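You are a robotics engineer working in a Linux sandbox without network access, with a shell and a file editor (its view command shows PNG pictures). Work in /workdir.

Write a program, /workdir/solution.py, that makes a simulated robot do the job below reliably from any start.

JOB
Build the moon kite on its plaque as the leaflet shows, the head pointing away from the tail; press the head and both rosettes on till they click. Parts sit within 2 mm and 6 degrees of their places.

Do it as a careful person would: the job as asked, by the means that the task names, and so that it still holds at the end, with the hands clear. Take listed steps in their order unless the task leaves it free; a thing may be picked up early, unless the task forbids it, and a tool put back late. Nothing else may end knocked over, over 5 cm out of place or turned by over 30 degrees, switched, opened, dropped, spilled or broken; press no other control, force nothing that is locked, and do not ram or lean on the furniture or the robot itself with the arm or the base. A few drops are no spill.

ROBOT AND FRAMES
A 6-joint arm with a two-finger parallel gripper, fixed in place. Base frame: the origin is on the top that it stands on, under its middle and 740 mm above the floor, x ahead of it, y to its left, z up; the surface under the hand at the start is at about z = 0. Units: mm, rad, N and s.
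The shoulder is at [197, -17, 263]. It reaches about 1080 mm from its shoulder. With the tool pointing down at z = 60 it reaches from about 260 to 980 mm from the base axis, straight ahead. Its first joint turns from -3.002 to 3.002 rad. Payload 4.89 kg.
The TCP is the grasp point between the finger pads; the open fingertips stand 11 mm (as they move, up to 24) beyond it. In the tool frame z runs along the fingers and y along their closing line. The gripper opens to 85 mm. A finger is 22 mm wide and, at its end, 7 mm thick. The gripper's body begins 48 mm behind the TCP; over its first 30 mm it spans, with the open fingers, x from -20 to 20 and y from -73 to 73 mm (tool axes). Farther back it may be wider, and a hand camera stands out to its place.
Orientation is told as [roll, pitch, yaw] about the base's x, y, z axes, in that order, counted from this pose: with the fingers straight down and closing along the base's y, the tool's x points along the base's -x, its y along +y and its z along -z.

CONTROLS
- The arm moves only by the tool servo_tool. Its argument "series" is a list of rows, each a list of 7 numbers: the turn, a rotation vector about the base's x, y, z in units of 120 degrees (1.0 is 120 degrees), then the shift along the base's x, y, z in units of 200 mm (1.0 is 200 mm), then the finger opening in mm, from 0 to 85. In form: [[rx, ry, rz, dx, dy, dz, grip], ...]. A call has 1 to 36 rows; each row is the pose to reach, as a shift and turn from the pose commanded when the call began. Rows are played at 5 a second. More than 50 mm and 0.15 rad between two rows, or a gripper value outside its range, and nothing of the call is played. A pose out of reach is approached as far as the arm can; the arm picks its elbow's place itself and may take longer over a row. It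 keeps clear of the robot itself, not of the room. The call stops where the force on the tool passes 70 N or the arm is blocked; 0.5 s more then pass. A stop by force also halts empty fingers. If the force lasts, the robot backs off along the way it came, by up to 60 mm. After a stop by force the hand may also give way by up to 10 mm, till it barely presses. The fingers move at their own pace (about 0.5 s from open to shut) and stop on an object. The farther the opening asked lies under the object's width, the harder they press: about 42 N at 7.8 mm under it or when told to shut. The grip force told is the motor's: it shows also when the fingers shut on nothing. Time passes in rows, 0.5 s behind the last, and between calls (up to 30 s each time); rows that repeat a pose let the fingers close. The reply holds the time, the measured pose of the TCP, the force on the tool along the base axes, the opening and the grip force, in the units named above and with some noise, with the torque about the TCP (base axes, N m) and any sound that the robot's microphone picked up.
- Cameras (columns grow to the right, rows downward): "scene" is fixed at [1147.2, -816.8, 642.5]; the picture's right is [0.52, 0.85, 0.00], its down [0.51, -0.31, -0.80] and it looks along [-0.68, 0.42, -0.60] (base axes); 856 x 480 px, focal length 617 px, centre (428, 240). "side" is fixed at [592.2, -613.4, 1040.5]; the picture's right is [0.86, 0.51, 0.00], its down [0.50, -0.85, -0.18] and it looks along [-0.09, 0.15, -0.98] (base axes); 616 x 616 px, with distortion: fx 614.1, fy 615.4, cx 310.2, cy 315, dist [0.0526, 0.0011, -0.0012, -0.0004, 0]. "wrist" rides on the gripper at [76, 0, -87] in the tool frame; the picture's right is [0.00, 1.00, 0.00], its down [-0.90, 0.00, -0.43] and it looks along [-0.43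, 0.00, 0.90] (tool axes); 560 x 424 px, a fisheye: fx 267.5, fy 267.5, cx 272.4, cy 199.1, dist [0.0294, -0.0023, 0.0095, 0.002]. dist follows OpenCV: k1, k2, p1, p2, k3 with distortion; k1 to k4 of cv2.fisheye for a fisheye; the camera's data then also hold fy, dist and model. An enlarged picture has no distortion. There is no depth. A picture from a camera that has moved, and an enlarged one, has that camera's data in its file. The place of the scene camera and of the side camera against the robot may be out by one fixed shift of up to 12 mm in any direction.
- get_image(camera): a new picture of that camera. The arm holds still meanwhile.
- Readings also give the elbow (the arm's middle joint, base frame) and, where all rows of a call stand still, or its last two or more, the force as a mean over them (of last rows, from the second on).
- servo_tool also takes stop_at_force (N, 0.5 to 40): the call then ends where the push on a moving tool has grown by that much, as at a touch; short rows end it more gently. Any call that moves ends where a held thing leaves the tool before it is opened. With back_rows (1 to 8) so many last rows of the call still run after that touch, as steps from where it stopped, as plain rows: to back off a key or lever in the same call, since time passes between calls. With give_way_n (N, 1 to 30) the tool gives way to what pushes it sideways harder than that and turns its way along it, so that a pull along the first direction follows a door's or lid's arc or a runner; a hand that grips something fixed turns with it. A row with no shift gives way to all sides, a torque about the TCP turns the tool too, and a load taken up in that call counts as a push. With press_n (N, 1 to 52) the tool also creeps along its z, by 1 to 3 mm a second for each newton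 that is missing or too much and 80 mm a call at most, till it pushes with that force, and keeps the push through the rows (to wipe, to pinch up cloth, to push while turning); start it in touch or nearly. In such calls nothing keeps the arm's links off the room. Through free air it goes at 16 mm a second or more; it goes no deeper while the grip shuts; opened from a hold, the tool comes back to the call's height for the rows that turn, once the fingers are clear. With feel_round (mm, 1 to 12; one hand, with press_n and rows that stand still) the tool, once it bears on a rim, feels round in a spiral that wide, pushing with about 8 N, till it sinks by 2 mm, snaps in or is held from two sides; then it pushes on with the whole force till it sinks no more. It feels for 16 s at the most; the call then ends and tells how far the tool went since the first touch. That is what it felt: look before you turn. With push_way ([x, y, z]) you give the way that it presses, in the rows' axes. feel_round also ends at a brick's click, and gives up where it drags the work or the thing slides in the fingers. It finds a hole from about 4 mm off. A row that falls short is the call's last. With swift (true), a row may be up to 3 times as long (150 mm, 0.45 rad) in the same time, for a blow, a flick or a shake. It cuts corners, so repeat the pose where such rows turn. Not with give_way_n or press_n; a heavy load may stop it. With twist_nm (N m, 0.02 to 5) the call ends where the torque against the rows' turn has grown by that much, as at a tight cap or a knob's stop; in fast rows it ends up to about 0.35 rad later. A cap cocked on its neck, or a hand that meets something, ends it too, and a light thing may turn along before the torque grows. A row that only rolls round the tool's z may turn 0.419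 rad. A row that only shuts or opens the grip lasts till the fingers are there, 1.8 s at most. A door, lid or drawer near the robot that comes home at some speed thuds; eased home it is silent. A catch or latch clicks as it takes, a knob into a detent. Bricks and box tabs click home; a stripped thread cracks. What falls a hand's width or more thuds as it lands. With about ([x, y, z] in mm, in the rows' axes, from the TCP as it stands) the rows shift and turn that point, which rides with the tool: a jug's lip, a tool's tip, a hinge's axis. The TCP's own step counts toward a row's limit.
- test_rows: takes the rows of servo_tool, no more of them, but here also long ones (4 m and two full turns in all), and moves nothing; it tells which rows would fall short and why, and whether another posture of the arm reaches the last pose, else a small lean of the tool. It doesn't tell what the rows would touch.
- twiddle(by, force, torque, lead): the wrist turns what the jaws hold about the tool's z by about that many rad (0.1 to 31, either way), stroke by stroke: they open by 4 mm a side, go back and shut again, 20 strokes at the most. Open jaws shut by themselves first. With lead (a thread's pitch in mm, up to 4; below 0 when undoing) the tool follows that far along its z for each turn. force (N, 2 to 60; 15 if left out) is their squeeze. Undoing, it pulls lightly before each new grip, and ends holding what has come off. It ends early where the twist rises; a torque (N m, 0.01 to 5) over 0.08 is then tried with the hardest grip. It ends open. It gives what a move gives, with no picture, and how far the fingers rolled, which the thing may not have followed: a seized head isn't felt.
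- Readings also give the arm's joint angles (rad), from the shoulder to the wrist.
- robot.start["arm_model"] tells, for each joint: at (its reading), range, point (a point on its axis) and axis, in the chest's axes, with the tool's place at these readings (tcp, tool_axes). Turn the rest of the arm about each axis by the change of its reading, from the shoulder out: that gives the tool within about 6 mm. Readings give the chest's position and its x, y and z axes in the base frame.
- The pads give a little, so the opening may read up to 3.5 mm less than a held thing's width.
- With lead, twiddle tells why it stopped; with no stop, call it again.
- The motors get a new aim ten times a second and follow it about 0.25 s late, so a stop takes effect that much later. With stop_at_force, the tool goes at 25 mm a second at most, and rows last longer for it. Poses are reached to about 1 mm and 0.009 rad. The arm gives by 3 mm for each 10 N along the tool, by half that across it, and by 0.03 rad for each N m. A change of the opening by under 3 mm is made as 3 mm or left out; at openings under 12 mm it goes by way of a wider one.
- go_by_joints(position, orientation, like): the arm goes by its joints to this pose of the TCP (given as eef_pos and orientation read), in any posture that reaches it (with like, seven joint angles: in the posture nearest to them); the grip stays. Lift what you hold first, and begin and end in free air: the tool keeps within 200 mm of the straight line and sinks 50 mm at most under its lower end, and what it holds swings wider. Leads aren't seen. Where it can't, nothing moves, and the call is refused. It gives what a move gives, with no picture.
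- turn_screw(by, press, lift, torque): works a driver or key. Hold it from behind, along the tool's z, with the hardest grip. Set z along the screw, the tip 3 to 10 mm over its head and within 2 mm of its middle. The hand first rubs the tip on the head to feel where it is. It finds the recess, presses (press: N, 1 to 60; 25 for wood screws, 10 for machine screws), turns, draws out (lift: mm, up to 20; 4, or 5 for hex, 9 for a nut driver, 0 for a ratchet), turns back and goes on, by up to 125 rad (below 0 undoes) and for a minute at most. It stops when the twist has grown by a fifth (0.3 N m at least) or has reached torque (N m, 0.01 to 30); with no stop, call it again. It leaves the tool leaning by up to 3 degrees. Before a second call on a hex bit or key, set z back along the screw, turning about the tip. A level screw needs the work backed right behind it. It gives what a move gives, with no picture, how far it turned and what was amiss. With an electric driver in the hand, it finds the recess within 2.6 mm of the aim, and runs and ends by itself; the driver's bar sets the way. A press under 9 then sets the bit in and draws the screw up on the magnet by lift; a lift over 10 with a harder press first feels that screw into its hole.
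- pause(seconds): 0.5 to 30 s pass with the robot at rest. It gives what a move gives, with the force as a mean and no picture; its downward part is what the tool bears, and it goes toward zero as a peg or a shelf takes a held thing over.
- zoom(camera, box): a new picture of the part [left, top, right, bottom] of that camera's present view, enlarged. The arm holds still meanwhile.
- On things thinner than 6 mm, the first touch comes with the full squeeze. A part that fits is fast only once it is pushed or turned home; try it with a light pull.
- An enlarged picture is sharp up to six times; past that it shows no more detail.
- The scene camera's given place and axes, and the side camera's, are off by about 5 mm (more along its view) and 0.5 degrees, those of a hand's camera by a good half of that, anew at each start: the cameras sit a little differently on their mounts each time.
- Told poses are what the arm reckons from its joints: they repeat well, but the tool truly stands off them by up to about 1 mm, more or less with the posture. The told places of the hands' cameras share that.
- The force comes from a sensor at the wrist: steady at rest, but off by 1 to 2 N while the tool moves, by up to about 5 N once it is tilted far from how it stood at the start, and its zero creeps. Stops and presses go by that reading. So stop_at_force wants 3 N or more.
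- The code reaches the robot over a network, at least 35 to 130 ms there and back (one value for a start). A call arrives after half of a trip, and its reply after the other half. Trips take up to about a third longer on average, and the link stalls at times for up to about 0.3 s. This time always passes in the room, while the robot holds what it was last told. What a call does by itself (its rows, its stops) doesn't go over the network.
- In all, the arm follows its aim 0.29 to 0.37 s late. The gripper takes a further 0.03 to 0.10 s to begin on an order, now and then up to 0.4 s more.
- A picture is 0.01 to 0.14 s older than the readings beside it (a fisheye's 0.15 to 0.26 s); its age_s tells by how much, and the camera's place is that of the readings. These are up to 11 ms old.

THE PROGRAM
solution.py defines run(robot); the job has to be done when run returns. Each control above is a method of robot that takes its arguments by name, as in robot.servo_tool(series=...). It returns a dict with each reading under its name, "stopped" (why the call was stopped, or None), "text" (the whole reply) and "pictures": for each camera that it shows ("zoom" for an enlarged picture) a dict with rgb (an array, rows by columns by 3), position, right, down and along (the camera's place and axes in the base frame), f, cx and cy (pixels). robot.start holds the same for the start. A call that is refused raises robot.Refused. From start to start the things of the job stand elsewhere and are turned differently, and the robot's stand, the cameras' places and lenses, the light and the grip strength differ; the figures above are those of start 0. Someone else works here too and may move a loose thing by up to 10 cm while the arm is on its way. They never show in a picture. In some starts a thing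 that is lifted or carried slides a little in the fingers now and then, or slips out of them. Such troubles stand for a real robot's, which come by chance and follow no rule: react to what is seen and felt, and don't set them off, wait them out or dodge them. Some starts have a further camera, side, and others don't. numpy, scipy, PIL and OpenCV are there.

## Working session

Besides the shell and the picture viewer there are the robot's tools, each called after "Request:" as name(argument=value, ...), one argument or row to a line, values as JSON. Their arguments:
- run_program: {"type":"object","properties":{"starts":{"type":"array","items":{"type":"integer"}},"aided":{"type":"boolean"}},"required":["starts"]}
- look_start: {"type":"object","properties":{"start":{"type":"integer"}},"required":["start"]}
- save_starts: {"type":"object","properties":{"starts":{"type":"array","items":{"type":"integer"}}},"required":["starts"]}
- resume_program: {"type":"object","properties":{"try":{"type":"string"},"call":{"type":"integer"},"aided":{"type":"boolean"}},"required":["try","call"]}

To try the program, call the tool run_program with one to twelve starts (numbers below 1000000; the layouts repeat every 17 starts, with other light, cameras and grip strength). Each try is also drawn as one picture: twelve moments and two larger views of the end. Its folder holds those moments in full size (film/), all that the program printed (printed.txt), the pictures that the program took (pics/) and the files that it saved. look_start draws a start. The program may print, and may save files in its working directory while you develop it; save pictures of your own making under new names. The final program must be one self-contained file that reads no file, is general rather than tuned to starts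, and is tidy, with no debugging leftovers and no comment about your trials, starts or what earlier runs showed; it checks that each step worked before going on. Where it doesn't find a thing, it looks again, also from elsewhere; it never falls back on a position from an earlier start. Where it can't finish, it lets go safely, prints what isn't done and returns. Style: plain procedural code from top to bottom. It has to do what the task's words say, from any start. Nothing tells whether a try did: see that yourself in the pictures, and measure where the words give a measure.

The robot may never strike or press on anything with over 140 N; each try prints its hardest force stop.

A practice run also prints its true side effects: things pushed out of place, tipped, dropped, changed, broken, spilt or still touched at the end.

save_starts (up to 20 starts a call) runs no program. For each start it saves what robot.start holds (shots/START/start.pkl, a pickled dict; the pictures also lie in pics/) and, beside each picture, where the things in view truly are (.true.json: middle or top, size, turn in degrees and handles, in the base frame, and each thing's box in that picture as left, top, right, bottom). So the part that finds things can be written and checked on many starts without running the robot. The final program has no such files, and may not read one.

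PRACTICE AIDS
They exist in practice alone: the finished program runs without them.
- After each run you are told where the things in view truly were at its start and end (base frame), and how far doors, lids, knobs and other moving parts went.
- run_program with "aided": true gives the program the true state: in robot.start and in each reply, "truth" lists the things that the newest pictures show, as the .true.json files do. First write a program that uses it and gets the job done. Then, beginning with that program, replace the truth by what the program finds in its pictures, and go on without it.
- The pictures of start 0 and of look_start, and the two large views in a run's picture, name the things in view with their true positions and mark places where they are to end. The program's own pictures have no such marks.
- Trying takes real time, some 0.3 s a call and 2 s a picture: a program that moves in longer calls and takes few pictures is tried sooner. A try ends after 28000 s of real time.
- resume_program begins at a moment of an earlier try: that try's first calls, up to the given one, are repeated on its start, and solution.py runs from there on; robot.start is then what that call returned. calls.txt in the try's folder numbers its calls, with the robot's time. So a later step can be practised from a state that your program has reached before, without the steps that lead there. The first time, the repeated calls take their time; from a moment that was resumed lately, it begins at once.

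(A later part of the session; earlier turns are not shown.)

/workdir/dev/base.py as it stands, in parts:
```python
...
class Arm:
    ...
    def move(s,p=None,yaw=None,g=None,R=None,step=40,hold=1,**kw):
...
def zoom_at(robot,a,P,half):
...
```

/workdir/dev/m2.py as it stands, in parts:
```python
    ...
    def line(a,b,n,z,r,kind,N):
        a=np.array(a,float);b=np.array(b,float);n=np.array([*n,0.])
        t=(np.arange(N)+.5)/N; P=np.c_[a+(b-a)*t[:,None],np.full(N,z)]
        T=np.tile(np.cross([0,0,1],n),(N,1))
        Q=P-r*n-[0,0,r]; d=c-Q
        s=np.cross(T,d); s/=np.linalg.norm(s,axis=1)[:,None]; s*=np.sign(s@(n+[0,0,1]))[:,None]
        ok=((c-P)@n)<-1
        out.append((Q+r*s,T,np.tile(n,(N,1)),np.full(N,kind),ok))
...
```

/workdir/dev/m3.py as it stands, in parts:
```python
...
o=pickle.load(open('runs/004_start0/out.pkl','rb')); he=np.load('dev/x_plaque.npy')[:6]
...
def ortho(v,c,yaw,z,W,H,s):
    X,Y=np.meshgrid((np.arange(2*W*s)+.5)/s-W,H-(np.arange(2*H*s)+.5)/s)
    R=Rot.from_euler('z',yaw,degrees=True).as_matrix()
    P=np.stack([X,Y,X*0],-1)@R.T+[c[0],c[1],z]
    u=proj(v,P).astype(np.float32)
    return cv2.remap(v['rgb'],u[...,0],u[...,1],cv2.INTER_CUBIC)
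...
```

```bash
cd /workdir
cat > dev/m5.py <<'EOF'
import sys; sys.path.insert(0,'dev')
from m3 import *
from scipy.optimize import least_squares
np.set_printoptions(suppress=True,precision=2,linewidth=150)
def circ(p):
    A=np.c_[2*p,np.ones(len(p))]; x=np.linalg.lstsq(A,(p**2).sum(1),rcond=None)[0]; x=[x[0],x[1],np.sqrt(x[2]+x[0]**2+x[1]**2)]
    r=least_squares(lambda x:np.hypot(*(p-x[:2]).T)-x[2],x,loss='cauchy',f_scale=.1); return np.r_[r.x,np.median(abs(r.fun))]
s=10
def cont(m,W,H):
    cs,_=cv2.findContours(m.astype(np.uint8),cv2.RETR_LIST,cv2.CHAIN_APPROX_NONE)
    return [np.c_[(c[:,0,0]+.5)/s-W,H-(c[:,0,1]+.5)/s] for c in sorted(cs,key=len)[::-1]]
def rot(a): return np.array([[np.cos(a),-np.sin(a)],[np.sin(a),np.cos(a)]])
out={}
for nm,i,c,yaw,z,W,H,holes,col in (('tail',16,(272.5,-309),3,24,110,50,[(-48,-8),(0,-20),(48,-8)],(20,-32)),('wing',19,(280.7,-416),-2,24,112,50,[(-60,0),(0,-5),(60,0)],(0,15)),('bow',22,(790.9,-437),2,24,88,40,[(-34,5.5),(0,9.5),(34,5.5)],(15,9)),('waist',25,(790.7,-366.3),2,24,88,40,[(-49,0),(49,0)],(13,0))):
  for k in range(3):
    im=ortho(o[i+k][2],c,yaw,z,W,H,s).astype(np.float32)
    from scipy.ndimage import map_coordinates, gaussian_filter1d
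    ref=im[(H-col[1])*s,(W+col[0])*s]; 
    ch={'tail':im[...,2]-im[...,0],'wing':im[...,0]-im[...,1],'bow':im[...,0]-im[...,2],'waist':im[...,1]-im[...,0]}[nm]
    hs=[]
    for h in holes:
        h=np.array(h,float)
        for _ in range(3):
            t=np.linspace(0,2*np.pi,60,endpoint=False); r=np.arange(1.5,5,.02); n=np.c_[np.cos(t),np.sin(t)]
            Q=h+n[:,None]*r[None,:,None]; pr=map_coordinates(ch,[(H-Q[...,1])*s-.5,(Q[...,0]+W)*s-.5],order=1)
            d=gaussian_filter1d(pr,8,axis=1,order=1); f=circ(h+n*r[d.argmax(1)][:,None]); h=f[:2]
        hs.append(f)
    hs=np.array(hs); a=np.arctan2(*(hs[-1,:2]-hs[0,:2])[::-1]); org=hs[1,:2] if len(hs)==3 else hs[:,:2].mean(0)
    T=lambda p:(p-org)@rot(a)
    print(nm,k,'holes',np.c_[T(hs[:,:2]),hs[:,2]].ravel())
    if k!=1: continue
    r,g,b=im[...,0],im[...,1],im[...,2]
    inner={'tail':ch>-20,'wing':ch>70,'waist':ch>10,'bow':ch>100}[nm]
    yel=(g-b>55)&(r>g)&(r<1.5*g)
    if nm=='tail': inner=ch>-20; inner&=(b>70)&(r<150)
    def big(m):
        n,l=cv2.connectedComponents(m.astype(np.uint8)); return l==l[(H-col[1])*s,(W+col[0])*s]
    core=big(inner&(~yel if nm!='bow' else True)&((ch>30) if nm=='tail' else True))
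    full=big(cv2.morphologyEx((core|yel).astype(np.uint8),cv2.MORPH_CLOSE,np.ones((9,9))))
    out[nm]=(T(cont(core,W,H)[0]),T(cont(full,W,H)[0]))
    for lab,p in zip(('inner','outer'),out[nm]):
        print('  ',lab,p.min(0),p.max(0))
        if nm=='wing': A=[p[(p[:,1]>2)&(abs(p[:,0])<90)],p[(p[:,1]<-5)&(abs(p[:,0])<90)]]
        if nm=='tail': d=np.hypot(p[:,0],p[:,1]-100); mid=np.hypot(p[:,0],p[:,1]-90)<90; A=[p[mid&(p[:,1]<55)&(np.hypot(p[:,0],p[:,1]-105)<95)],p[~mid&(p[:,1]<55)]]
        if nm=='bow': d=np.hypot(p[:,0],p[:,1]+146); A=[p[(d>146)&(abs(p[:,0])<62)],p[(d<146)&(abs(p[:,0])<62)],p[(p[:,0]>73)],p[(p[:,0]<-73)]]
        if nm=='waist':
            A=[p[p[:,0]>52],p[p[:,0]<-52]]
            for sx in (1,-1):
                for sy in (1,-1):
                    q=p[(sx*p[:,0]>10)&(sx*p[:,0]<48)&(sy*p[:,1]>0)]*[sx,sy]; print('     line',least_squares(lambda x:q[:,0]*x[0]/100+x[1]-q[:,1],[-18,18],loss='cauchy',f_scale=.1).x)
        for q in A: print('     arc',circ(q))
for k in range(3):
    W,H=30,20; im=ortho(o[28+k][2],(810,-262),134,14,W,H,s).astype(np.float32); r,g,b=im[...,0],im[...,1],im[...,2]
    yel=(g>1.5*b)&(g>.72*r); org=(r>1.45*g)
    n,l=cv2.connectedComponents(org.astype(np.uint8)); p=cont(l==l[H*s,(W+8)*s],W,H)[0]
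    p2=cont(yel,W,H)[0]
    for q in (p,p2):
        f=circ(q[(q[:,0]<-12)]); print('head',k,f,q.max(0)-f[:2],q.min(0)-f[:2],[np.polyfit(*(q[(q[:,0]>2)&(q[:,0]<16)&(sy*q[:,1]>0)]-f[:2]).T,1)*[100,1] for sy in (1,-1)])
    im=ortho(o[31+k][2],(648,-530),0,14,W,H,s).astype(np.float32); r,g,b=im[...,0],im[...,1],im[...,2]
    print('ros',[circ(c) for c in cont((r>1.3*g)&(r>160)&(b>g),W,H)[:2]],circ(cont((r>1.25*g)&(b>g),W,H)[0]))
pickle.dump(out,open('dev/outlines.pkl','wb'))
EOF
python3 dev/m5.py
```

```text
tail 0 holes [-48.08  12.02   3.41   0.     0.     3.27  48.07  12.02   3.37]
tail 1 holes [-47.98  12.09   3.37   0.     0.     3.24  48.06  12.09   3.38]
   inner [-80.61 -21.43] [89.3  63.13]
     arc [ -0.02 134.68 114.12   0.05]
     arc [ 0.09 68.28 89.52  0.06]
   outer [-91.7  -24.13] [91.91 67.03]
     arc [ -0.03 135.06 111.83   0.04]
     arc [ 0.09 67.73 91.75  0.06]
tail 2 holes [-47.88  12.     3.33   0.     0.     3.28  47.96  12.     3.41]
wing 0 holes [-60.04   5.     3.38   0.     0.     3.26  60.06   5.     3.36]
wing 1 holes [-60.     5.03   3.38   0.     0.     3.24  60.1    5.03   3.39]
   inner [-104.19  -19.78] [104.32  31.75]
     arc [   0.12 -134.83  166.38    0.08]
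     arc [  0.1  319.68 339.35   0.04]
   outer [-107.29  -22.17] [107.42  34.13]
     arc [   0.09 -133.98  167.94    0.07]
     arc [  0.02 313.66 335.78   0.04]
wing 2 holes [-59.95   5.01   3.35   0.     0.     3.25  60.01   5.01   3.38]
bow 0 holes [-34.06  -4.2    3.41   0.     0.     3.31  34.09  -4.2    3.4 ]
bow 1 holes [-34.03  -4.22   3.39   0.     0.     3.31  34.04  -4.22   3.4 ]
   inner [-77.57 -25.59] [77.73  7.59]
     arc [   0.18 -142.16  149.68    0.06]
     arc [  -0.07 -141.43  133.77    0.06]
     arc [ 69.99 -17.96   7.64   0.04]
     arc [-69.87 -17.96   7.59   0.04]
   outer [-77.87 -25.89] [77.94  7.98]
     arc [   0.11 -141.87  149.74    0.04]
     arc [  -0.   -142.15  134.11    0.05]
     arc [ 69.99 -17.99   7.91   0.04]
     arc [-69.89 -17.99   7.89   0.04]
bow 2 holes [-33.99  -4.19   3.39   0.     0.     3.31  34.    -4.19   3.41]
waist 0 holes [-49.14   0.     3.44  49.14  -0.     3.43]
waist 1 holes [-49.02  -0.     3.43  49.02   0.     3.42]
   inner [-57.73 -17.76] [57.78 17.74]
     line [-18.25  17.82]
     line [-18.21  17.83]
     line [-18.09  17.73]
     line [-18.15  17.79]
     arc [48.98 -0.02  8.76  0.04]
     arc [-48.96  -0.01   8.74   0.04]
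   outer [-59.83 -20.06] [59.98 19.94]
     line [-18.08  20.02]
     line [-18.01  20.03]
     line [-18.23  20.03]
     line [-18.16  20.05]
     arc [48.8  -0.03 11.1   0.04]
     arc [-48.8   -0.01  11.02   0.03]
waist 2 holes [-49.01   0.     3.41  49.01  -0.     3.44]
head 0 [-8.29 -0.11 11.77  0.05] [28.74 11.76] [-11.86 -11.64] [array([-44.21,  12.74]), array([ 43.32, -12.61])]
head 0 [-8.39 -0.09 13.92  0.04] [31.44 14.04] [-13.96 -13.96] [array([-44.29,  15.12]), array([ 43.06, -15.04])]
ros [array([-0.12,  1.14, 11.42,  0.05]), array([0.18, 1.23, 5.11, 0.02])] [-0.39  1.19 11.68  0.15]
head 1 [-8.18 -0.21 11.77  0.05] [28.73 11.76] [-11.87 -11.64] [array([-44.27,  12.76]), array([ 43.33, -12.63])]
head 1 [-8.3  -0.22 13.89  0.04] [31.45 13.97] [-13.95 -14.03] [array([-44.12,  15.1 ]), array([ 43.39, -15.06])]
ros [array([ 0.19,  1.59, 11.38,  0.03]), array([0.18, 1.34, 5.11, 0.02])] [ 0.32  3.13 12.75  0.48]
head 2 [-8.51 -0.42 11.75  0.04] [28.66 11.67] [-11.84 -11.63] [array([-44.43,  12.72]), array([ 43.16, -12.57])]
head 2 [-8.73 -0.45 13.86  0.04] [31.38 13.9 ] [-13.92 -14.  ] [array([-44.27,  15.14]), array([ 43.62, -15.19])]
ros [array([ 0.6 ,  1.2 , 11.42,  0.04]), array([0.31, 1.27, 5.1 , 0.02])] [ 0.99  1.25 11.77  0.2 ]
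```

```bash
cd /workdir
cat dev/base.py > solution.py; cat >> solution.py <<'EOF'
def run(robot):
    a=Arm(robot); out=[]; T={}
    def truth(r):
        tr=r.get('truth') or []
        if isinstance(tr,dict): tr=tr.get('things',[])
        for t in tr: T[(t['name'],tuple(t['centre']))]=t
    truth(robot.start)
    def shot(n,P,half):
        r=zoom_at(robot,a,P,half); truth(r)
        out.append((n,dict(a.last,pictures=None),r['pictures']['zoom'],list(r.keys())))
    C=np.array([t['centre'] for t in T.values() if t['name']=='kite plaque'][0])
    a.move([a.p[0],a.p[1],340])
    a.move([C[0]+60,C[1],340],hold=3)
    for c in ('wrist','scene'):
        r=robot.get_image(camera=c); truth(r); out.append((c,dict(a.last,pictures=None),r['pictures'][c],list(r.keys())))
    shot('leaflet',C+[0,290,110],230)
    shot('plaque',C,170)
    a.move(C+[10,0,115],yaw=-1.3,hold=3); shot('plaque',C,125)
    a.move(C+[10,0,115],yaw=0.9,hold=3); shot('plaque',C,125)
    a.move(yaw=0)
    for t in list(T.values()):
        if t['name'] in('kite plaque','leaflet'): continue
        P=np.array(t['centre']); Q=P+[0,0,120]
        d=Q[:2]-[60,0]
        if np.linalg.norm(d)>820: Q[:2]=[60,0]+d*820/np.linalg.norm(d)
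        Q[1]=min(Q[1],C[1]+80)
        a.move(Q,hold=3); shot(t['name'],P,105)
    pickle.dump((out,list(T.values()),robot.start),open('out.pkl','wb'))
EOF
python3 -c "
import pickle
for s in range(17):
    d=pickle.load(open(f'shots/{s}/start.pkl','rb')); print(d['chest position'],d['arm_model']['point'][0],end='; ')
"
```

```text
[0.0, 0.0, 262.9] [60.0, 0.0, 0.0]; [-0.1, 0.0, 263.0] [60.0, 0.0, 0.0]; [-0.1, -0.1, 262.9] [60.0, 0.0, 0.0]; [-0.0, 0.0, 262.9] [60.0, 0.0, 0.0]; [0.0, -0.0, 263.0] [60.0, 0.0, 0.0]; [0.1, 0.0, 263.0] [60.0, 0.0, 0.0]; [-0.0, 0.2, 263.1] [60.0, 0.0, 0.0]; [0.2, 0.2, 263.0] [60.0, 0.0, 0.0]; [-0.1, 0.2, 263.0] [60.0, 0.0, 0.0]; [-0.1, -0.1, 263.1] [60.0, 0.0, 0.0]; [-0.0, -0.2, 263.0] [60.0, 0.0, 0.0]; [0.1, 0.2, 263.0] [60.0, 0.0, 0.0]; [0.1, 0.1, 263.0] [60.0, 0.0, 0.0]; [0.0, 0.1, 263.0] [60.0, 0.0, 0.0]; [-0.0, -0.1, 263.1] [60.0, 0.0, 0.0]; [0.1, -0.1, 263.0] [60.0, 0.0, 0.0]; [0.1, -0.1, 263.0] [60.0, 0.0, 0.0]; 
```

Request:
run_program(
  starts=[3,4,5,7,8,9,11,12],
  aided=true,
)

```text
start 3: the program ran to its end; ended at 35 s after 25 calls; force stops 0; side effects: none; picture: runs/005_start3/film.png
truly, at the start (base frame, mm): kite plaque middle [560.0, -323.0, 26.0], turned -179.0 degrees; crescent tail middle [280.0, -258.0, 21.0], turned 8.0 degrees; kite wing middle [280.0, -366.0, 21.0], turned -2.0 degrees; humming bow middle [790.0, -387.0, 21.0], turned 2.0 degrees; waist piece middle [790.0, -305.0, 21.0], turned 92.0 degrees; rosette middle [776.0, -493.0, 7.0], turned -88.0 degrees; rosette middle [748.0, -118.0, 7.0], turned -67.0 degrees; kite head middle [927.0, -371.0, 7.0], turned 131.0 degrees; leaflet middle [463.0, -73.0, 133.0], turned 1.0 degrees
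truly, at the end (base frame, mm): kite plaque middle [560.0, -323.0, 26.0], turned -179.0 degrees; crescent tail middle [280.0, -258.0, 21.0], turned 8.0 degrees; kite wing middle [280.0, -366.0, 21.0], turned -2.0 degrees; humming bow middle [790.0, -387.0, 21.0], turned 2.0 degrees; waist piece middle [790.0, -305.0, 21.0], turned 92.0 degrees; rosette middle [776.0, -493.0, 7.0], turned -88.0 degrees; rosette middle [748.0, -118.0, 7.0], turned -67.0 degrees; kite head middle [927.0, -371.0, 7.0], turned 131.0 degrees; leaflet middle [464.0, -74.0, 133.0], turned 1.0 degrees

start 4: the program ran to its end; ended at 33 s after 25 calls; force stops 0; side effects: none; picture: runs/005_start4/film.png
truly, at the start (base frame, mm): kite plaque middle [483.0, -335.0, 26.0], turned -1.0 degrees; crescent tail middle [228.0, -288.0, 21.0], turned 2.0 degrees; kite wing middle [230.0, -416.0, 21.0], turned -2.0 degrees; humming bow middle [740.0, -437.0, 21.0], turned 2.0 degrees; waist piece middle [740.0, -367.0, 21.0], turned 92.0 degrees; rosette middle [650.0, -366.0, 7.0], turned 7.0 degrees; rosette middle [700.0, -521.0, 7.0], turned 9.0 degrees; kite head middle [587.0, -530.0, 7.0], turned 11.0 degrees; leaflet middle [564.0, -64.0, 133.0], turned -6.0 degrees
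truly, at the end (base frame, mm): kite plaque middle [483.0, -335.0, 26.0], turned -1.0 degrees; crescent tail middle [228.0, -288.0, 21.0], turned 2.0 degrees; kite wing middle [230.0, -416.0, 21.0], turned -2.0 degrees; humming bow middle [740.0, -437.0, 21.0], turned 2.0 degrees; waist piece middle [740.0, -367.0, 21.0], turned 92.0 degrees; rosette middle [650.0, -366.0, 7.0], turned 7.0 degrees; rosette middle [700.0, -521.0, 7.0], turned 9.0 degrees; kite head middle [587.0, -530.0, 7.0], turned 11.0 degrees

start 5: the program ran to its end; ended at 31 s after 25 calls; force stops 0; side effects: none; picture: runs/005_start5/film.png
truly, at the start (base frame, mm): kite plaque middle [501.0, -319.0, 26.0], turned -175.0 degrees; crescent tail middle [224.0, -238.0, 21.0], turned 6.0 degrees; kite wing middle [230.0, -366.0, 21.0], turned -2.0 degrees; humming bow middle [740.0, -387.0, 21.0], turned 2.0 degrees; waist piece middle [740.0, -317.0, 21.0], turned 92.0 degrees; rosette middle [664.0, -230.0, 7.0], turned 44.0 degrees; rosette middle [668.0, -315.0, 7.0], turned 157.0 degrees; kite head middle [808.0, -112.0, 7.0], turned 4.0 degrees; leaflet middle [514.0, 18.0, 133.0], turned -3.0 degrees
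truly, at the end (base frame, mm): kite plaque middle [501.0, -319.0, 26.0], turned -175.0 degrees; crescent tail middle [224.0, -238.0, 21.0], turned 6.0 degrees; kite wing middle [230.0, -366.0, 21.0], turned -2.0 degrees; humming bow middle [740.0, -387.0, 21.0], turned 2.0 degrees; waist piece middle [740.0, -317.0, 21.0], turned 92.0 degrees; rosette middle [664.0, -230.0, 7.0], turned 44.0 degrees; rosette middle [668.0, -315.0, 7.0], turned 157.0 degrees; kite head middle [808.0, -112.0, 7.0], turned 4.0 degrees; leaflet middle [514.0, 18.0, 133.0], turned -3.0 degrees

start 7: the program ran to its end; ended at 36 s after 25 calls; force stops 0; side effects: none; picture: runs/005_start7/film.png
truly, at the start (base frame, mm): kite plaque middle [545.0, -276.0, 26.0], turned 10.0 degrees; crescent tail middle [275.0, -250.0, 21.0], turned 7.0 degrees; kite wing middle [280.0, -366.0, 21.0], turned -2.0 degrees; humming bow middle [790.0, -387.0, 21.0], turned 2.0 degrees; waist piece middle [790.0, -317.0, 21.0], turned 92.0 degrees; rosette middle [492.0, -498.0, 7.0], turned 96.0 degrees; rosette middle [929.0, -315.0, 7.0], turned 157.0 degrees; kite head middle [789.0, -442.0, 7.0], turned 163.0 degrees
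truly, at the end (base frame, mm): kite plaque middle [545.0, -276.0, 26.0], turned 10.0 degrees; crescent tail middle [275.0, -250.0, 21.0], turned 7.0 degrees; kite wing middle [280.0, -366.0, 21.0], turned -2.0 degrees; humming bow middle [790.0, -387.0, 21.0], turned 2.0 degrees; waist piece middle [790.0, -317.0, 21.0], turned 92.0 degrees; rosette middle [492.0, -498.0, 7.0], turned 96.0 degrees; rosette middle [929.0, -315.0, 7.0], turned 157.0 degrees; kite head middle [789.0, -442.0, 7.0], turned 163.0 degrees; leaflet middle [632.0, 0.0, 133.0], turned -5.0 degrees

start 8: the program ran to its end; ended at 35 s after 25 calls; force stops 0; side effects: none; picture: runs/005_start8/film.png
truly, at the start (base frame, mm): kite plaque middle [548.0, -279.0, 26.0], turned 3.0 degrees; crescent tail middle [281.0, -237.0, 21.0], turned 8.0 degrees; kite wing middle [280.0, -366.0, 21.0], turned -2.0 degrees; humming bow middle [790.0, -387.0, 21.0], turned 2.0 degrees; waist piece middle [790.0, -317.0, 21.0], turned 92.0 degrees; rosette middle [762.0, -483.0, 7.0], turned 98.0 degrees; rosette middle [431.0, -457.0, 7.0], turned 92.0 degrees; kite head middle [791.0, -178.0, 7.0], turned 76.0 degrees; leaflet middle [482.0, 4.0, 133.0], turned -2.0 degrees
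truly, at the end (base frame, mm): kite plaque middle [548.0, -279.0, 26.0], turned 3.0 degrees; crescent tail middle [281.0, -237.0, 21.0], turned 8.0 degrees; kite wing middle [280.0, -366.0, 21.0], turned -2.0 degrees; humming bow middle [790.0, -387.0, 21.0], turned 2.0 degrees; waist piece middle [790.0, -317.0, 21.0], turned 92.0 degrees; rosette middle [762.0, -483.0, 7.0], turned 98.0 degrees; rosette middle [431.0, -457.0, 7.0], turned 92.0 degrees; kite head middle [791.0, -178.0, 7.0], turned 76.0 degrees; leaflet middle [482.0, 4.0, 133.0], turned -2.0 degrees

start 9: the program ran to its end; ended at 33 s after 25 calls; force stops 0; side effects: none; picture: runs/005_start9/film.png
truly, at the start (base frame, mm): kite plaque middle [530.0, -249.0, 26.0], turned -3.0 degrees; crescent tail middle [279.0, -211.0, 21.0], turned 3.0 degrees; kite wing middle [280.0, -316.0, 21.0], turned -2.0 degrees; humming bow middle [790.0, -337.0, 21.0], turned 2.0 degrees; waist piece middle [790.0, -267.0, 21.0], turned 92.0 degrees; rosette middle [773.0, -169.0, 7.0], turned -134.0 degrees; rosette middle [673.0, -455.0, 7.0], turned 117.0 degrees; kite head middle [701.0, -148.0, 7.0], turned -2.0 degrees; leaflet middle [530.0, 51.0, 133.0], turned -2.0 degrees
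truly, at the end (base frame, mm): kite plaque middle [530.0, -249.0, 26.0], turned -3.0 degrees; crescent tail middle [279.0, -211.0, 21.0], turned 3.0 degrees; kite wing middle [280.0, -316.0, 21.0], turned -2.0 degrees; humming bow middle [790.0, -337.0, 21.0], turned 2.0 degrees; waist piece middle [790.0, -267.0, 21.0], turned 92.0 degrees; rosette middle [773.0, -169.0, 7.0], turned -134.0 degrees; rosette middle [673.0, -455.0, 7.0], turned 117.0 degrees; kite head middle [701.0, -148.0, 7.0], turned -2.0 degrees; leaflet middle [530.0, 51.0, 133.0], turned -2.0 degrees

start 11: the program ran to its end; ended at 35 s after 25 calls; force stops 0; side effects: none; picture: runs/005_start11/film.png
truly, at the start (base frame, mm): kite plaque middle [549.0, -331.0, 26.0], turned -2.0 degrees; crescent tail middle [277.0, -302.0, 21.0], turned 2.0 degrees; kite wing middle [267.0, -407.0, 21.0], turned 1.0 degrees; humming bow middle [790.0, -437.0, 21.0], turned 2.0 degrees; waist piece middle [790.0, -367.0, 21.0], turned 92.0 degrees; rosette middle [751.0, -297.0, 7.0], turned -8.0 degrees; rosette middle [702.0, -526.0, 7.0], turned -176.0 degrees; kite head middle [919.0, -400.0, 7.0], turned 110.0 degrees; leaflet middle [476.0, -42.0, 133.0], turned 7.0 degrees
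truly, at the end (base frame, mm): kite plaque middle [549.0, -331.0, 26.0], turned -2.0 degrees; crescent tail middle [277.0, -302.0, 21.0], turned 2.0 degrees; kite wing middle [267.0, -407.0, 21.0], turned 1.0 degrees; humming bow middle [790.0, -437.0, 21.0], turned 2.0 degrees; waist piece middle [790.0, -367.0, 21.0], turned 92.0 degrees; rosette middle [751.0, -297.0, 7.0], turned -8.0 degrees; rosette middle [702.0, -526.0, 7.0], turned -176.0 degrees; kite head middle [919.0, -400.0, 7.0], turned 110.0 degrees; leaflet middle [480.0, -45.0, 133.0], turned 8.0 degrees

start 12: the program ran to its end; ended at 32 s after 25 calls; force stops 0; side effects: none; picture: runs/005_start12/film.png
truly, at the start (base frame, mm): kite plaque middle [496.0, -322.0, 26.0], turned -84.0 degrees; crescent tail middle [236.0, -288.0, 21.0], turned -3.0 degrees; kite wing middle [230.0, -416.0, 21.0], turned -2.0 degrees; humming bow middle [740.0, -437.0, 21.0], turned 2.0 degrees; waist piece middle [740.0, -367.0, 21.0], turned 92.0 degrees; rosette middle [885.0, -251.0, 7.0], turned 178.0 degrees; rosette middle [803.0, -512.0, 7.0], turned 160.0 degrees; kite head middle [743.0, -499.0, 7.0], turned -95.0 degrees; leaflet middle [502.0, -32.0, 133.0], turned -4.0 degrees
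truly, at the end (base frame, mm): kite plaque middle [496.0, -322.0, 26.0], turned -84.0 degrees; crescent tail middle [236.0, -288.0, 21.0], turned -3.0 degrees; kite wing middle [230.0, -416.0, 21.0], turned -2.0 degrees; humming bow middle [740.0, -437.0, 21.0], turned 2.0 degrees; waist piece middle [740.0, -367.0, 21.0], turned 92.0 degrees; rosette middle [885.0, -251.0, 7.0], turned 178.0 degrees; rosette middle [803.0, -512.0, 7.0], turned 160.0 degrees; kite head middle [743.0, -499.0, 7.0], turned -95.0 degrees
```

```bash
cd /workdir && ls runs/005_start11/film; python3 -c "
import cv2, numpy as np, pickle, glob
f=sorted(glob.glob('runs/005_start11/film/*'))
ims=[cv2.imread(x) for x in f]; print(ims[0].shape)
o,T,st=pickle.load(open('runs/005_start11/out.pkl','rb'))
for n,r,p,k in o: print(n,r['time_s'],r['eef_pos'],r['joint angles'],r['elbow'])
print(o[0][3],o[2][3])
h,w=ims[0].shape[:2]
c=[cv2.resize(im[:h*2//3,w*2//5:],(512,320)) for im in ims]
cv2.imwrite('v/a.png',np.vstack([np.hstack(c[k:k+3]) for k in (0,3,6,9)]))
"
```

```text
00_0s.png
01_6s.png
02_6s.png
03_6s.png
04_14s.png
05_14s.png
06_19s.png
07_19s.png
08_26s.png
09_32s.png
10_32s.png
11_35s.png
(400, 640, 3)
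wrist 5.5 [609.0, -331.2, 339.9] [-0.754, 0.344, 0.0, 1.436, 1.782, 1.571, -0.754] [168.9, -92.9, 663.0]
scene 5.5 [609.0, -331.2, 339.9] [-0.754, 0.344, 0.0, 1.436, 1.782, 1.571, -0.754] [168.9, -92.9, 663.0]
leaflet 5.5 [609.0, -331.2, 339.9] [-0.754, 0.344, 0.0, 1.436, 1.782, 1.571, -0.754] [168.9, -92.9, 663.0]
plaque 5.5 [609.0, -331.2, 339.9] [-0.754, 0.344, 0.0, 1.436, 1.782, 1.571, -0.754] [168.9, -92.9, 663.0]
plaque 9.3 [558.9, -330.8, 141.1] [-0.812, 0.464, 0.0, 1.829, 2.288, 1.569, 0.49] [196.0, -133.0, 643.0]
plaque 14.0 [558.9, -330.6, 140.7] [-0.81, 0.466, 0.0, 1.831, 2.292, 1.573, -1.71] [196.0, -133.0, 643.0]
crescent tail 19.4 [276.7, -301.9, 140.8] [-1.318, 0.002, 0.0, 2.459, 2.459, 1.571, -1.321] [66.9, 1.0, 687.9]
kite wing 21.5 [266.8, -407.4, 140.7] [-1.398, 0.194, 0.0, 2.238, 2.428, 1.571, -1.403] [81.0, -79.0, 680.0]
humming bow 25.5 [763.0, -420.6, 140.5] [-0.703, 0.929, 0.0, 0.991, 1.918, 1.569, -0.709] [324.0, -215.0, 516.9]
waist piece 27.4 [789.8, -366.5, 140.7] [-0.632, 0.922, 0.0, 1.005, 1.925, 1.569, -0.635] [338.2, -193.9, 520.0]
rosette 29.5 [750.6, -297.0, 126.7] [-0.586, 0.784, 0.0, 1.307, 2.089, 1.569, -0.59] [314.0, -159.9, 564.0]
rosette 32.1 [694.1, -519.7, 126.6] [-0.852, 0.944, 0.0, 1.0, 1.943, 1.569, -0.855] [292.1, -254.0, 511.8]
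kite head 34.8 [803.1, -346.0, 126.6] [-0.6, 0.944, 0.0, 1.002, 1.944, 1.569, -0.606] [348.0, -189.1, 511.9]
['stopped', 'text', 'taken', 'truth', 'pictures'] ['stopped', 'text', '0.83 times; it has an f, cx and cy of its own', 'truth', 'pictures']
```

View /workdir/v/a.png

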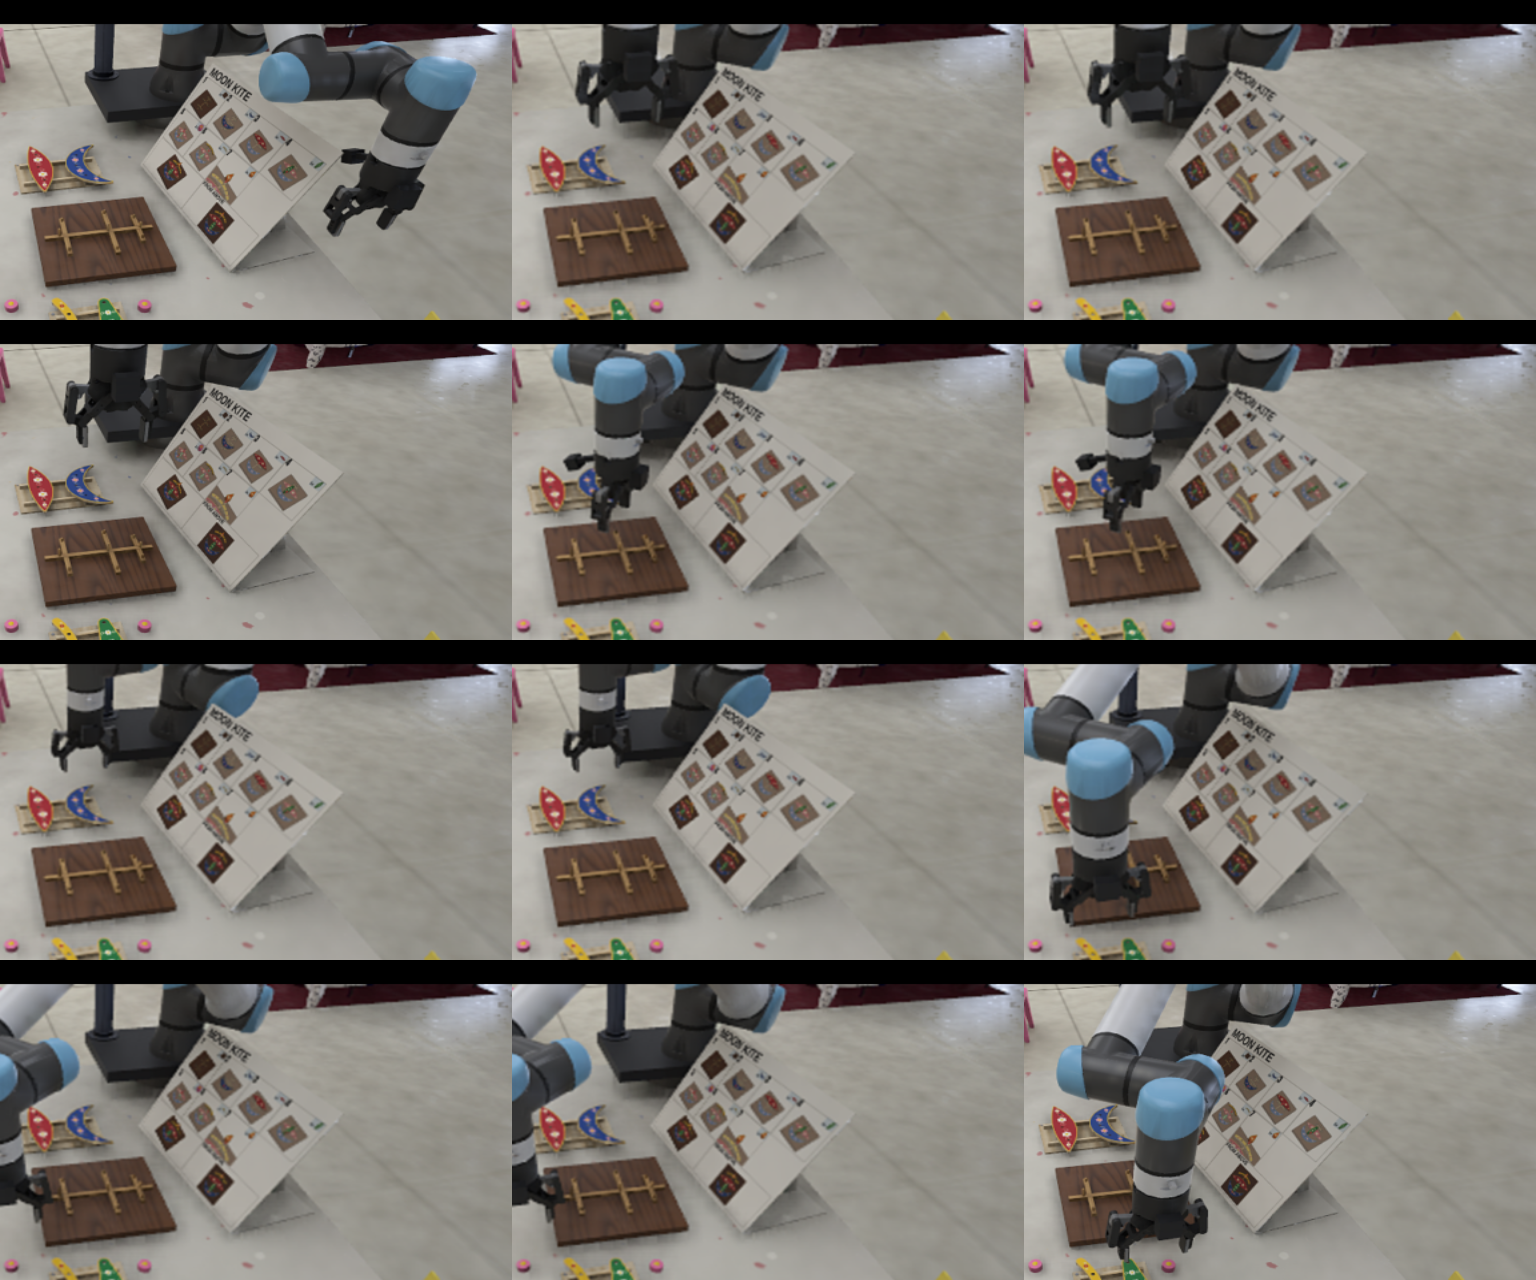

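```bash
cd /workdir
cat > dev/m6.py <<'EOF'
import cv2, numpy as np, pickle
from scipy.spatial.transform import Rotation as Rot
ims=[];top=[]
for s in (3,8,12):
    o,T,st=pickle.load(open(f'runs/005_start{s}/out.pkl','rb'))
    L=[t for t in T if t['name']=='leaflet'][0]; v=o[2][2]
    U,W=np.meshgrid(np.arange(-280,280)+.5,330-np.arange(380)-.5); th=np.radians(62)
    P=Rot.from_euler('z',L['yaw'],degrees=True).apply(np.stack([U,-96+W*np.cos(th),1+W*np.sin(th)],-1).reshape(-1,3)).reshape(*U.shape,3)+[*L['centre'][:2],0]
    M=np.array([v['right'],v['down'],v['along']]); q=(P-v['position'])@M.T
    u=(q[...,:2]/q[...,2:]*v['f']+[v['cx']-.5,v['cy']-.5]).astype(np.float32)
    im=cv2.remap(v['rgb'],u[...,0],u[...,1],cv2.INTER_LINEAR)[...,::-1].copy(); g=im.copy()
    for k in range(-250,251,50): cv2.line(g,(280+k,0),(280+k,400),(255,0,0) if k else (0,0,255),1); cv2.line(g,(0,330-k-50),(600,330-k-50),(255,0,0) if k!=-50 else (0,0,255),1)
    ims.append(cv2.addWeighted(im,.6,g,.4,0)); top.append(o[0][2]['rgb'][...,::-1])
cv2.imwrite('v/a.png',np.vstack([np.hstack(top),np.hstack(ims)]))
EOF
python3 dev/m6.py
```

```text
(no output)
```

View /workdir/v/a.png

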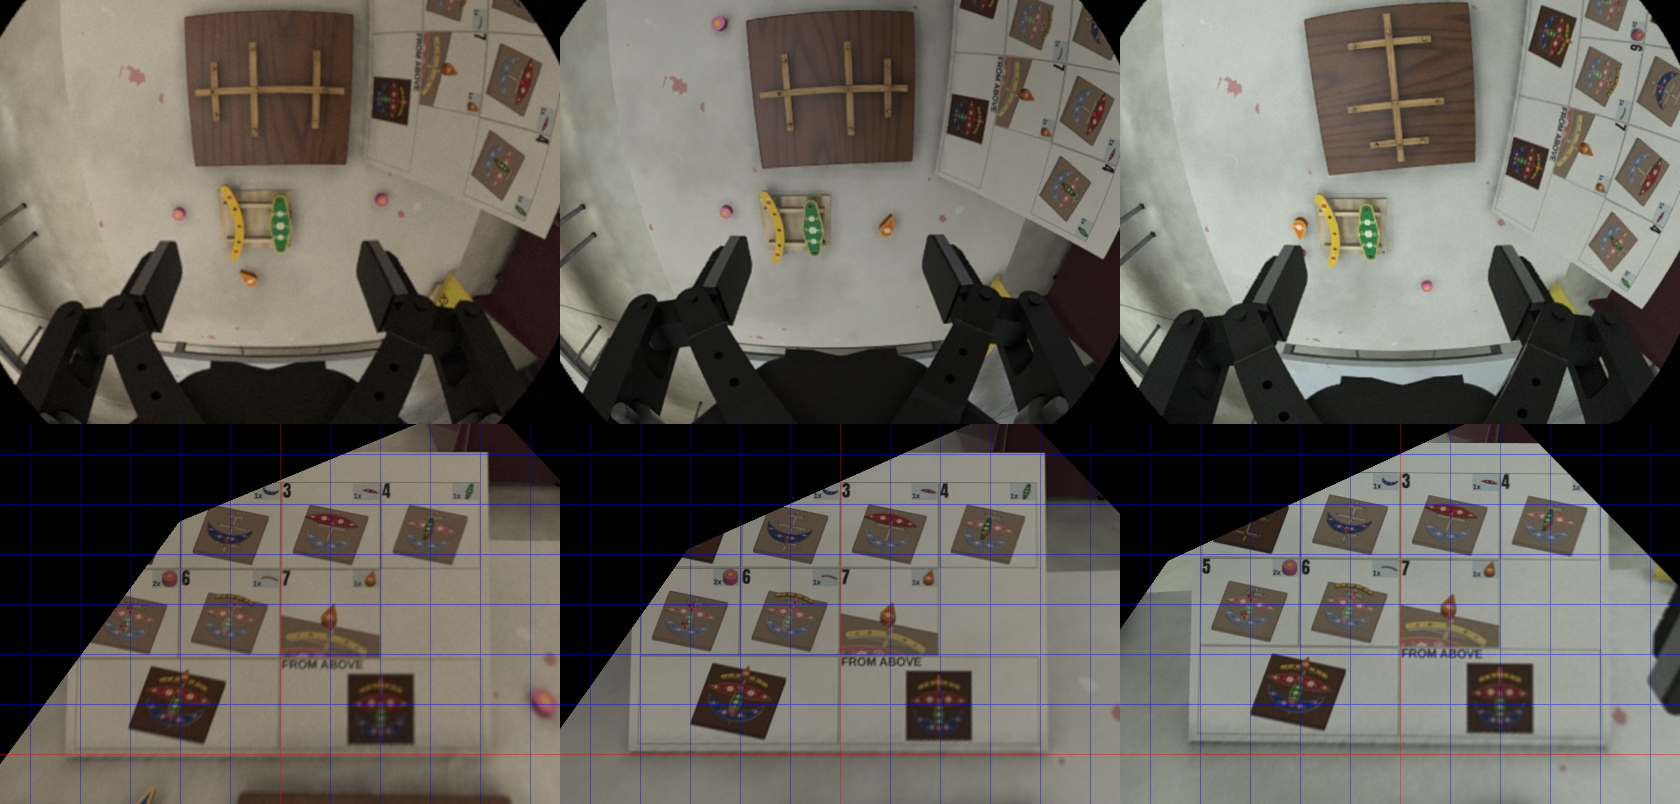

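```bash
cd /workdir
cat > dev/c1.py <<'EOF'
import cv2, numpy as np, pickle
from scipy.spatial.transform import Rotation as Rot
np.set_printoptions(suppress=True,precision=2,linewidth=200)
def white(rgb):
    a=rgb[::4,::4].reshape(-1,3).astype(float); v=a.mean(1); s=(a.max(1)-a.min(1))/(a.max(1)+1)
    k=(s<.35)&(v>.6*np.percentile(v,90)); return np.median(a[k],0)
def samp(v,P,w):
    M=np.array([v['right'],v['down'],v['along']]); q=(P-v['position'])@M.T
    u=(q[...,:2]/q[...,2:]*v['f']+[v['cx']-.5,v['cy']-.5]).round().astype(int)
    u=np.clip(u,2,557); c=np.median(np.concatenate([v['rgb'][y-1:y+2,x-1:x+2].reshape(-1,3) for x,y in u]),0)/w
    h=cv2.cvtColor(c[None,None].astype(np.float32),cv2.COLOR_RGB2HSV)[0,0]; return '%3d %.2f %.2f'%tuple(h)
pts={'crescent tail':[(0,-35,24),(10,-33,24),(-10,-33,24)],'kite wing':[(0,15,24),(-10,15,24),(10,15,24)],'humming bow':[(15,8,24),(-15,8,24),(20,7,24)],'waist piece':[(0,13,24),(0,-13,24),(0,36,24),(0,-36,24)],'rosette':[(8,0,14),(-8,0,14),(0,8,14),(0,-8,14)],'kite head':[(0,4,14),(0,6,14),(0,8,14)]}
for s in (3,4,5,7,8,9,11,12):
    o,T,st=pickle.load(open(f'runs/005_start{s}/out.pkl','rb'))
    w=white(o[0][2]['rgb']); print(s,'white',w,'start',white(st['pictures']['wrist']['rgb']),'close',white(o[4][2]['rgb']),white(o[-1][2]['rgb']))
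    line=[]
    L=[t for t in T if t['name'] not in('kite plaque','leaflet')]
    for t,x in zip(L,o[6:]):
        P=Rot.from_euler('z',t['yaw'],degrees=True).apply(pts[t['name']])+[*t['centre'][:2],0]
        line.append(t['name'][-4:]+' '+samp(x[2],P,w))
    t=[t for t in T if t['name']=='kite plaque'][0]
    for nm,p in (('bar',[(0,-30,30),(0,-10,30),(0,50,30)]),('brd',[(60,-20,20),(70,-30,20)]),('brd',[(-80,90,20),(-70,100,20)]),('brd',[(-60,-20,20),(-70,-30,20)])):
        line.append(nm+' '+samp(o[4][2],Rot.from_euler('z',t['yaw'],degrees=True).apply(p)+[*t['centre'][:2],0],w))
    print('   ',' | '.join(line))
EOF
python3 dev/c1.py
```

```text
3 white [155. 145. 128.] start [139. 130. 109.] close [146. 137. 120.] [142. 133. 116.]
    tail 225 0.61 0.72 | wing 355 0.67 0.74 |  bow  47 0.76 1.04 | iece 139 0.51 0.61 | ette 329 0.39 1.21 | ette 331 0.46 0.93 | head  23 0.76 1.07 | bar  30 0.39 0.79 | brd  17 0.26 0.47 | brd  17 0.28 0.57 | brd  14 0.22 0.57
4 white [169. 163. 152.] start [174. 167. 156.] close [150. 144. 135.] [179. 172. 162.]
    tail 226 0.63 0.76 | wing 354 0.67 0.81 |  bow  46 0.75 1.04 | iece 141 0.54 0.57 | ette 354 0.41 0.92 | ette 345 0.40 1.09 | head  22 0.73 1.14 | bar  32 0.38 0.86 | brd   5 0.20 0.59 | brd  20 0.47 0.38 | brd  15 0.27 0.55
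5 white [171. 155. 134.] start [170. 155. 133.] close [169. 153. 132.] [170. 154. 132.]
    tail 225 0.60 0.78 | wing 354 0.64 0.92 |  bow  46 0.75 1.16 | iece 138 0.51 0.68 | ette 330 0.41 1.10 | ette 328 0.43 1.10 | head  24 0.81 1.08 | bar  34 0.39 0.89 | brd  16 0.25 0.51 | brd  15 0.26 0.63 | brd  14 0.23 0.61
7 white [166. 161. 143.] start [170. 165. 146.] close [169. 164. 146.] [165. 160. 143.]
    tail 226 0.58 0.79 | wing 354 0.63 0.93 |  bow  46 0.72 1.07 | iece 140 0.49 0.64 | ette 334 0.32 1.17 | ette 327 0.41 1.25 | head  22 0.69 1.07 | bar  30 0.36 0.89 | brd  10 0.17 0.63 | brd  21 0.41 0.42 | brd  15 0.25 0.60
8 white [145. 144. 134.] start [128. 126. 117.] close [143. 141. 133.] [121. 119. 111.]
    tail 225 0.62 0.78 | wing 354 0.64 0.80 |  bow  45 0.72 1.06 | iece 142 0.52 0.58 | ette 320 0.35 1.03 | ette 326 0.41 1.11 | head  21 0.74 0.90 | bar  29 0.35 0.86 | brd   7 0.15 0.62 | brd  21 0.46 0.38 | brd  13 0.24 0.59
9 white [225. 212. 194.] start [234. 220. 200.] close [194. 183. 167.] [185. 174. 159.]
    tail 225 0.62 0.79 | wing 354 0.67 0.79 |  bow  47 0.76 1.06 | iece 140 0.53 0.62 | ette 330 0.41 1.03 | ette 326 0.40 1.11 | head  24 0.77 0.94 | bar  35 0.37 0.85 | brd  12 0.19 0.57 | brd  20 0.46 0.38 | brd  17 0.29 0.55
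11 white [228. 232. 228.] start [187. 191. 186.] close [207. 211. 208.] [195. 198. 195.]
    tail 224 0.63 0.78 | wing 353 0.67 0.72 |  bow  46 0.72 0.96 | iece 141 0.54 0.59 | ette 328 0.42 1.02 | ette 326 0.40 1.07 | head  24 0.73 0.99 | bar  33 0.35 0.86 | brd   1 0.14 0.59 | brd  18 0.41 0.39 | brd  13 0.26 0.55
12 white [173. 178. 169.] start [151. 155. 146.] close [172. 177. 168.] [171. 176. 168.]
    tail 224 0.64 0.74 | wing 353 0.68 0.77 |  bow  46 0.75 1.07 | iece 141 0.54 0.64 | ette 327 0.40 1.06 | ette 327 0.40 1.21 | head  23 0.72 1.09 | bar  33 0.38 0.92 | brd  12 0.21 0.60 | brd  16 0.30 0.52 | brd  18 0.38 0.46
```

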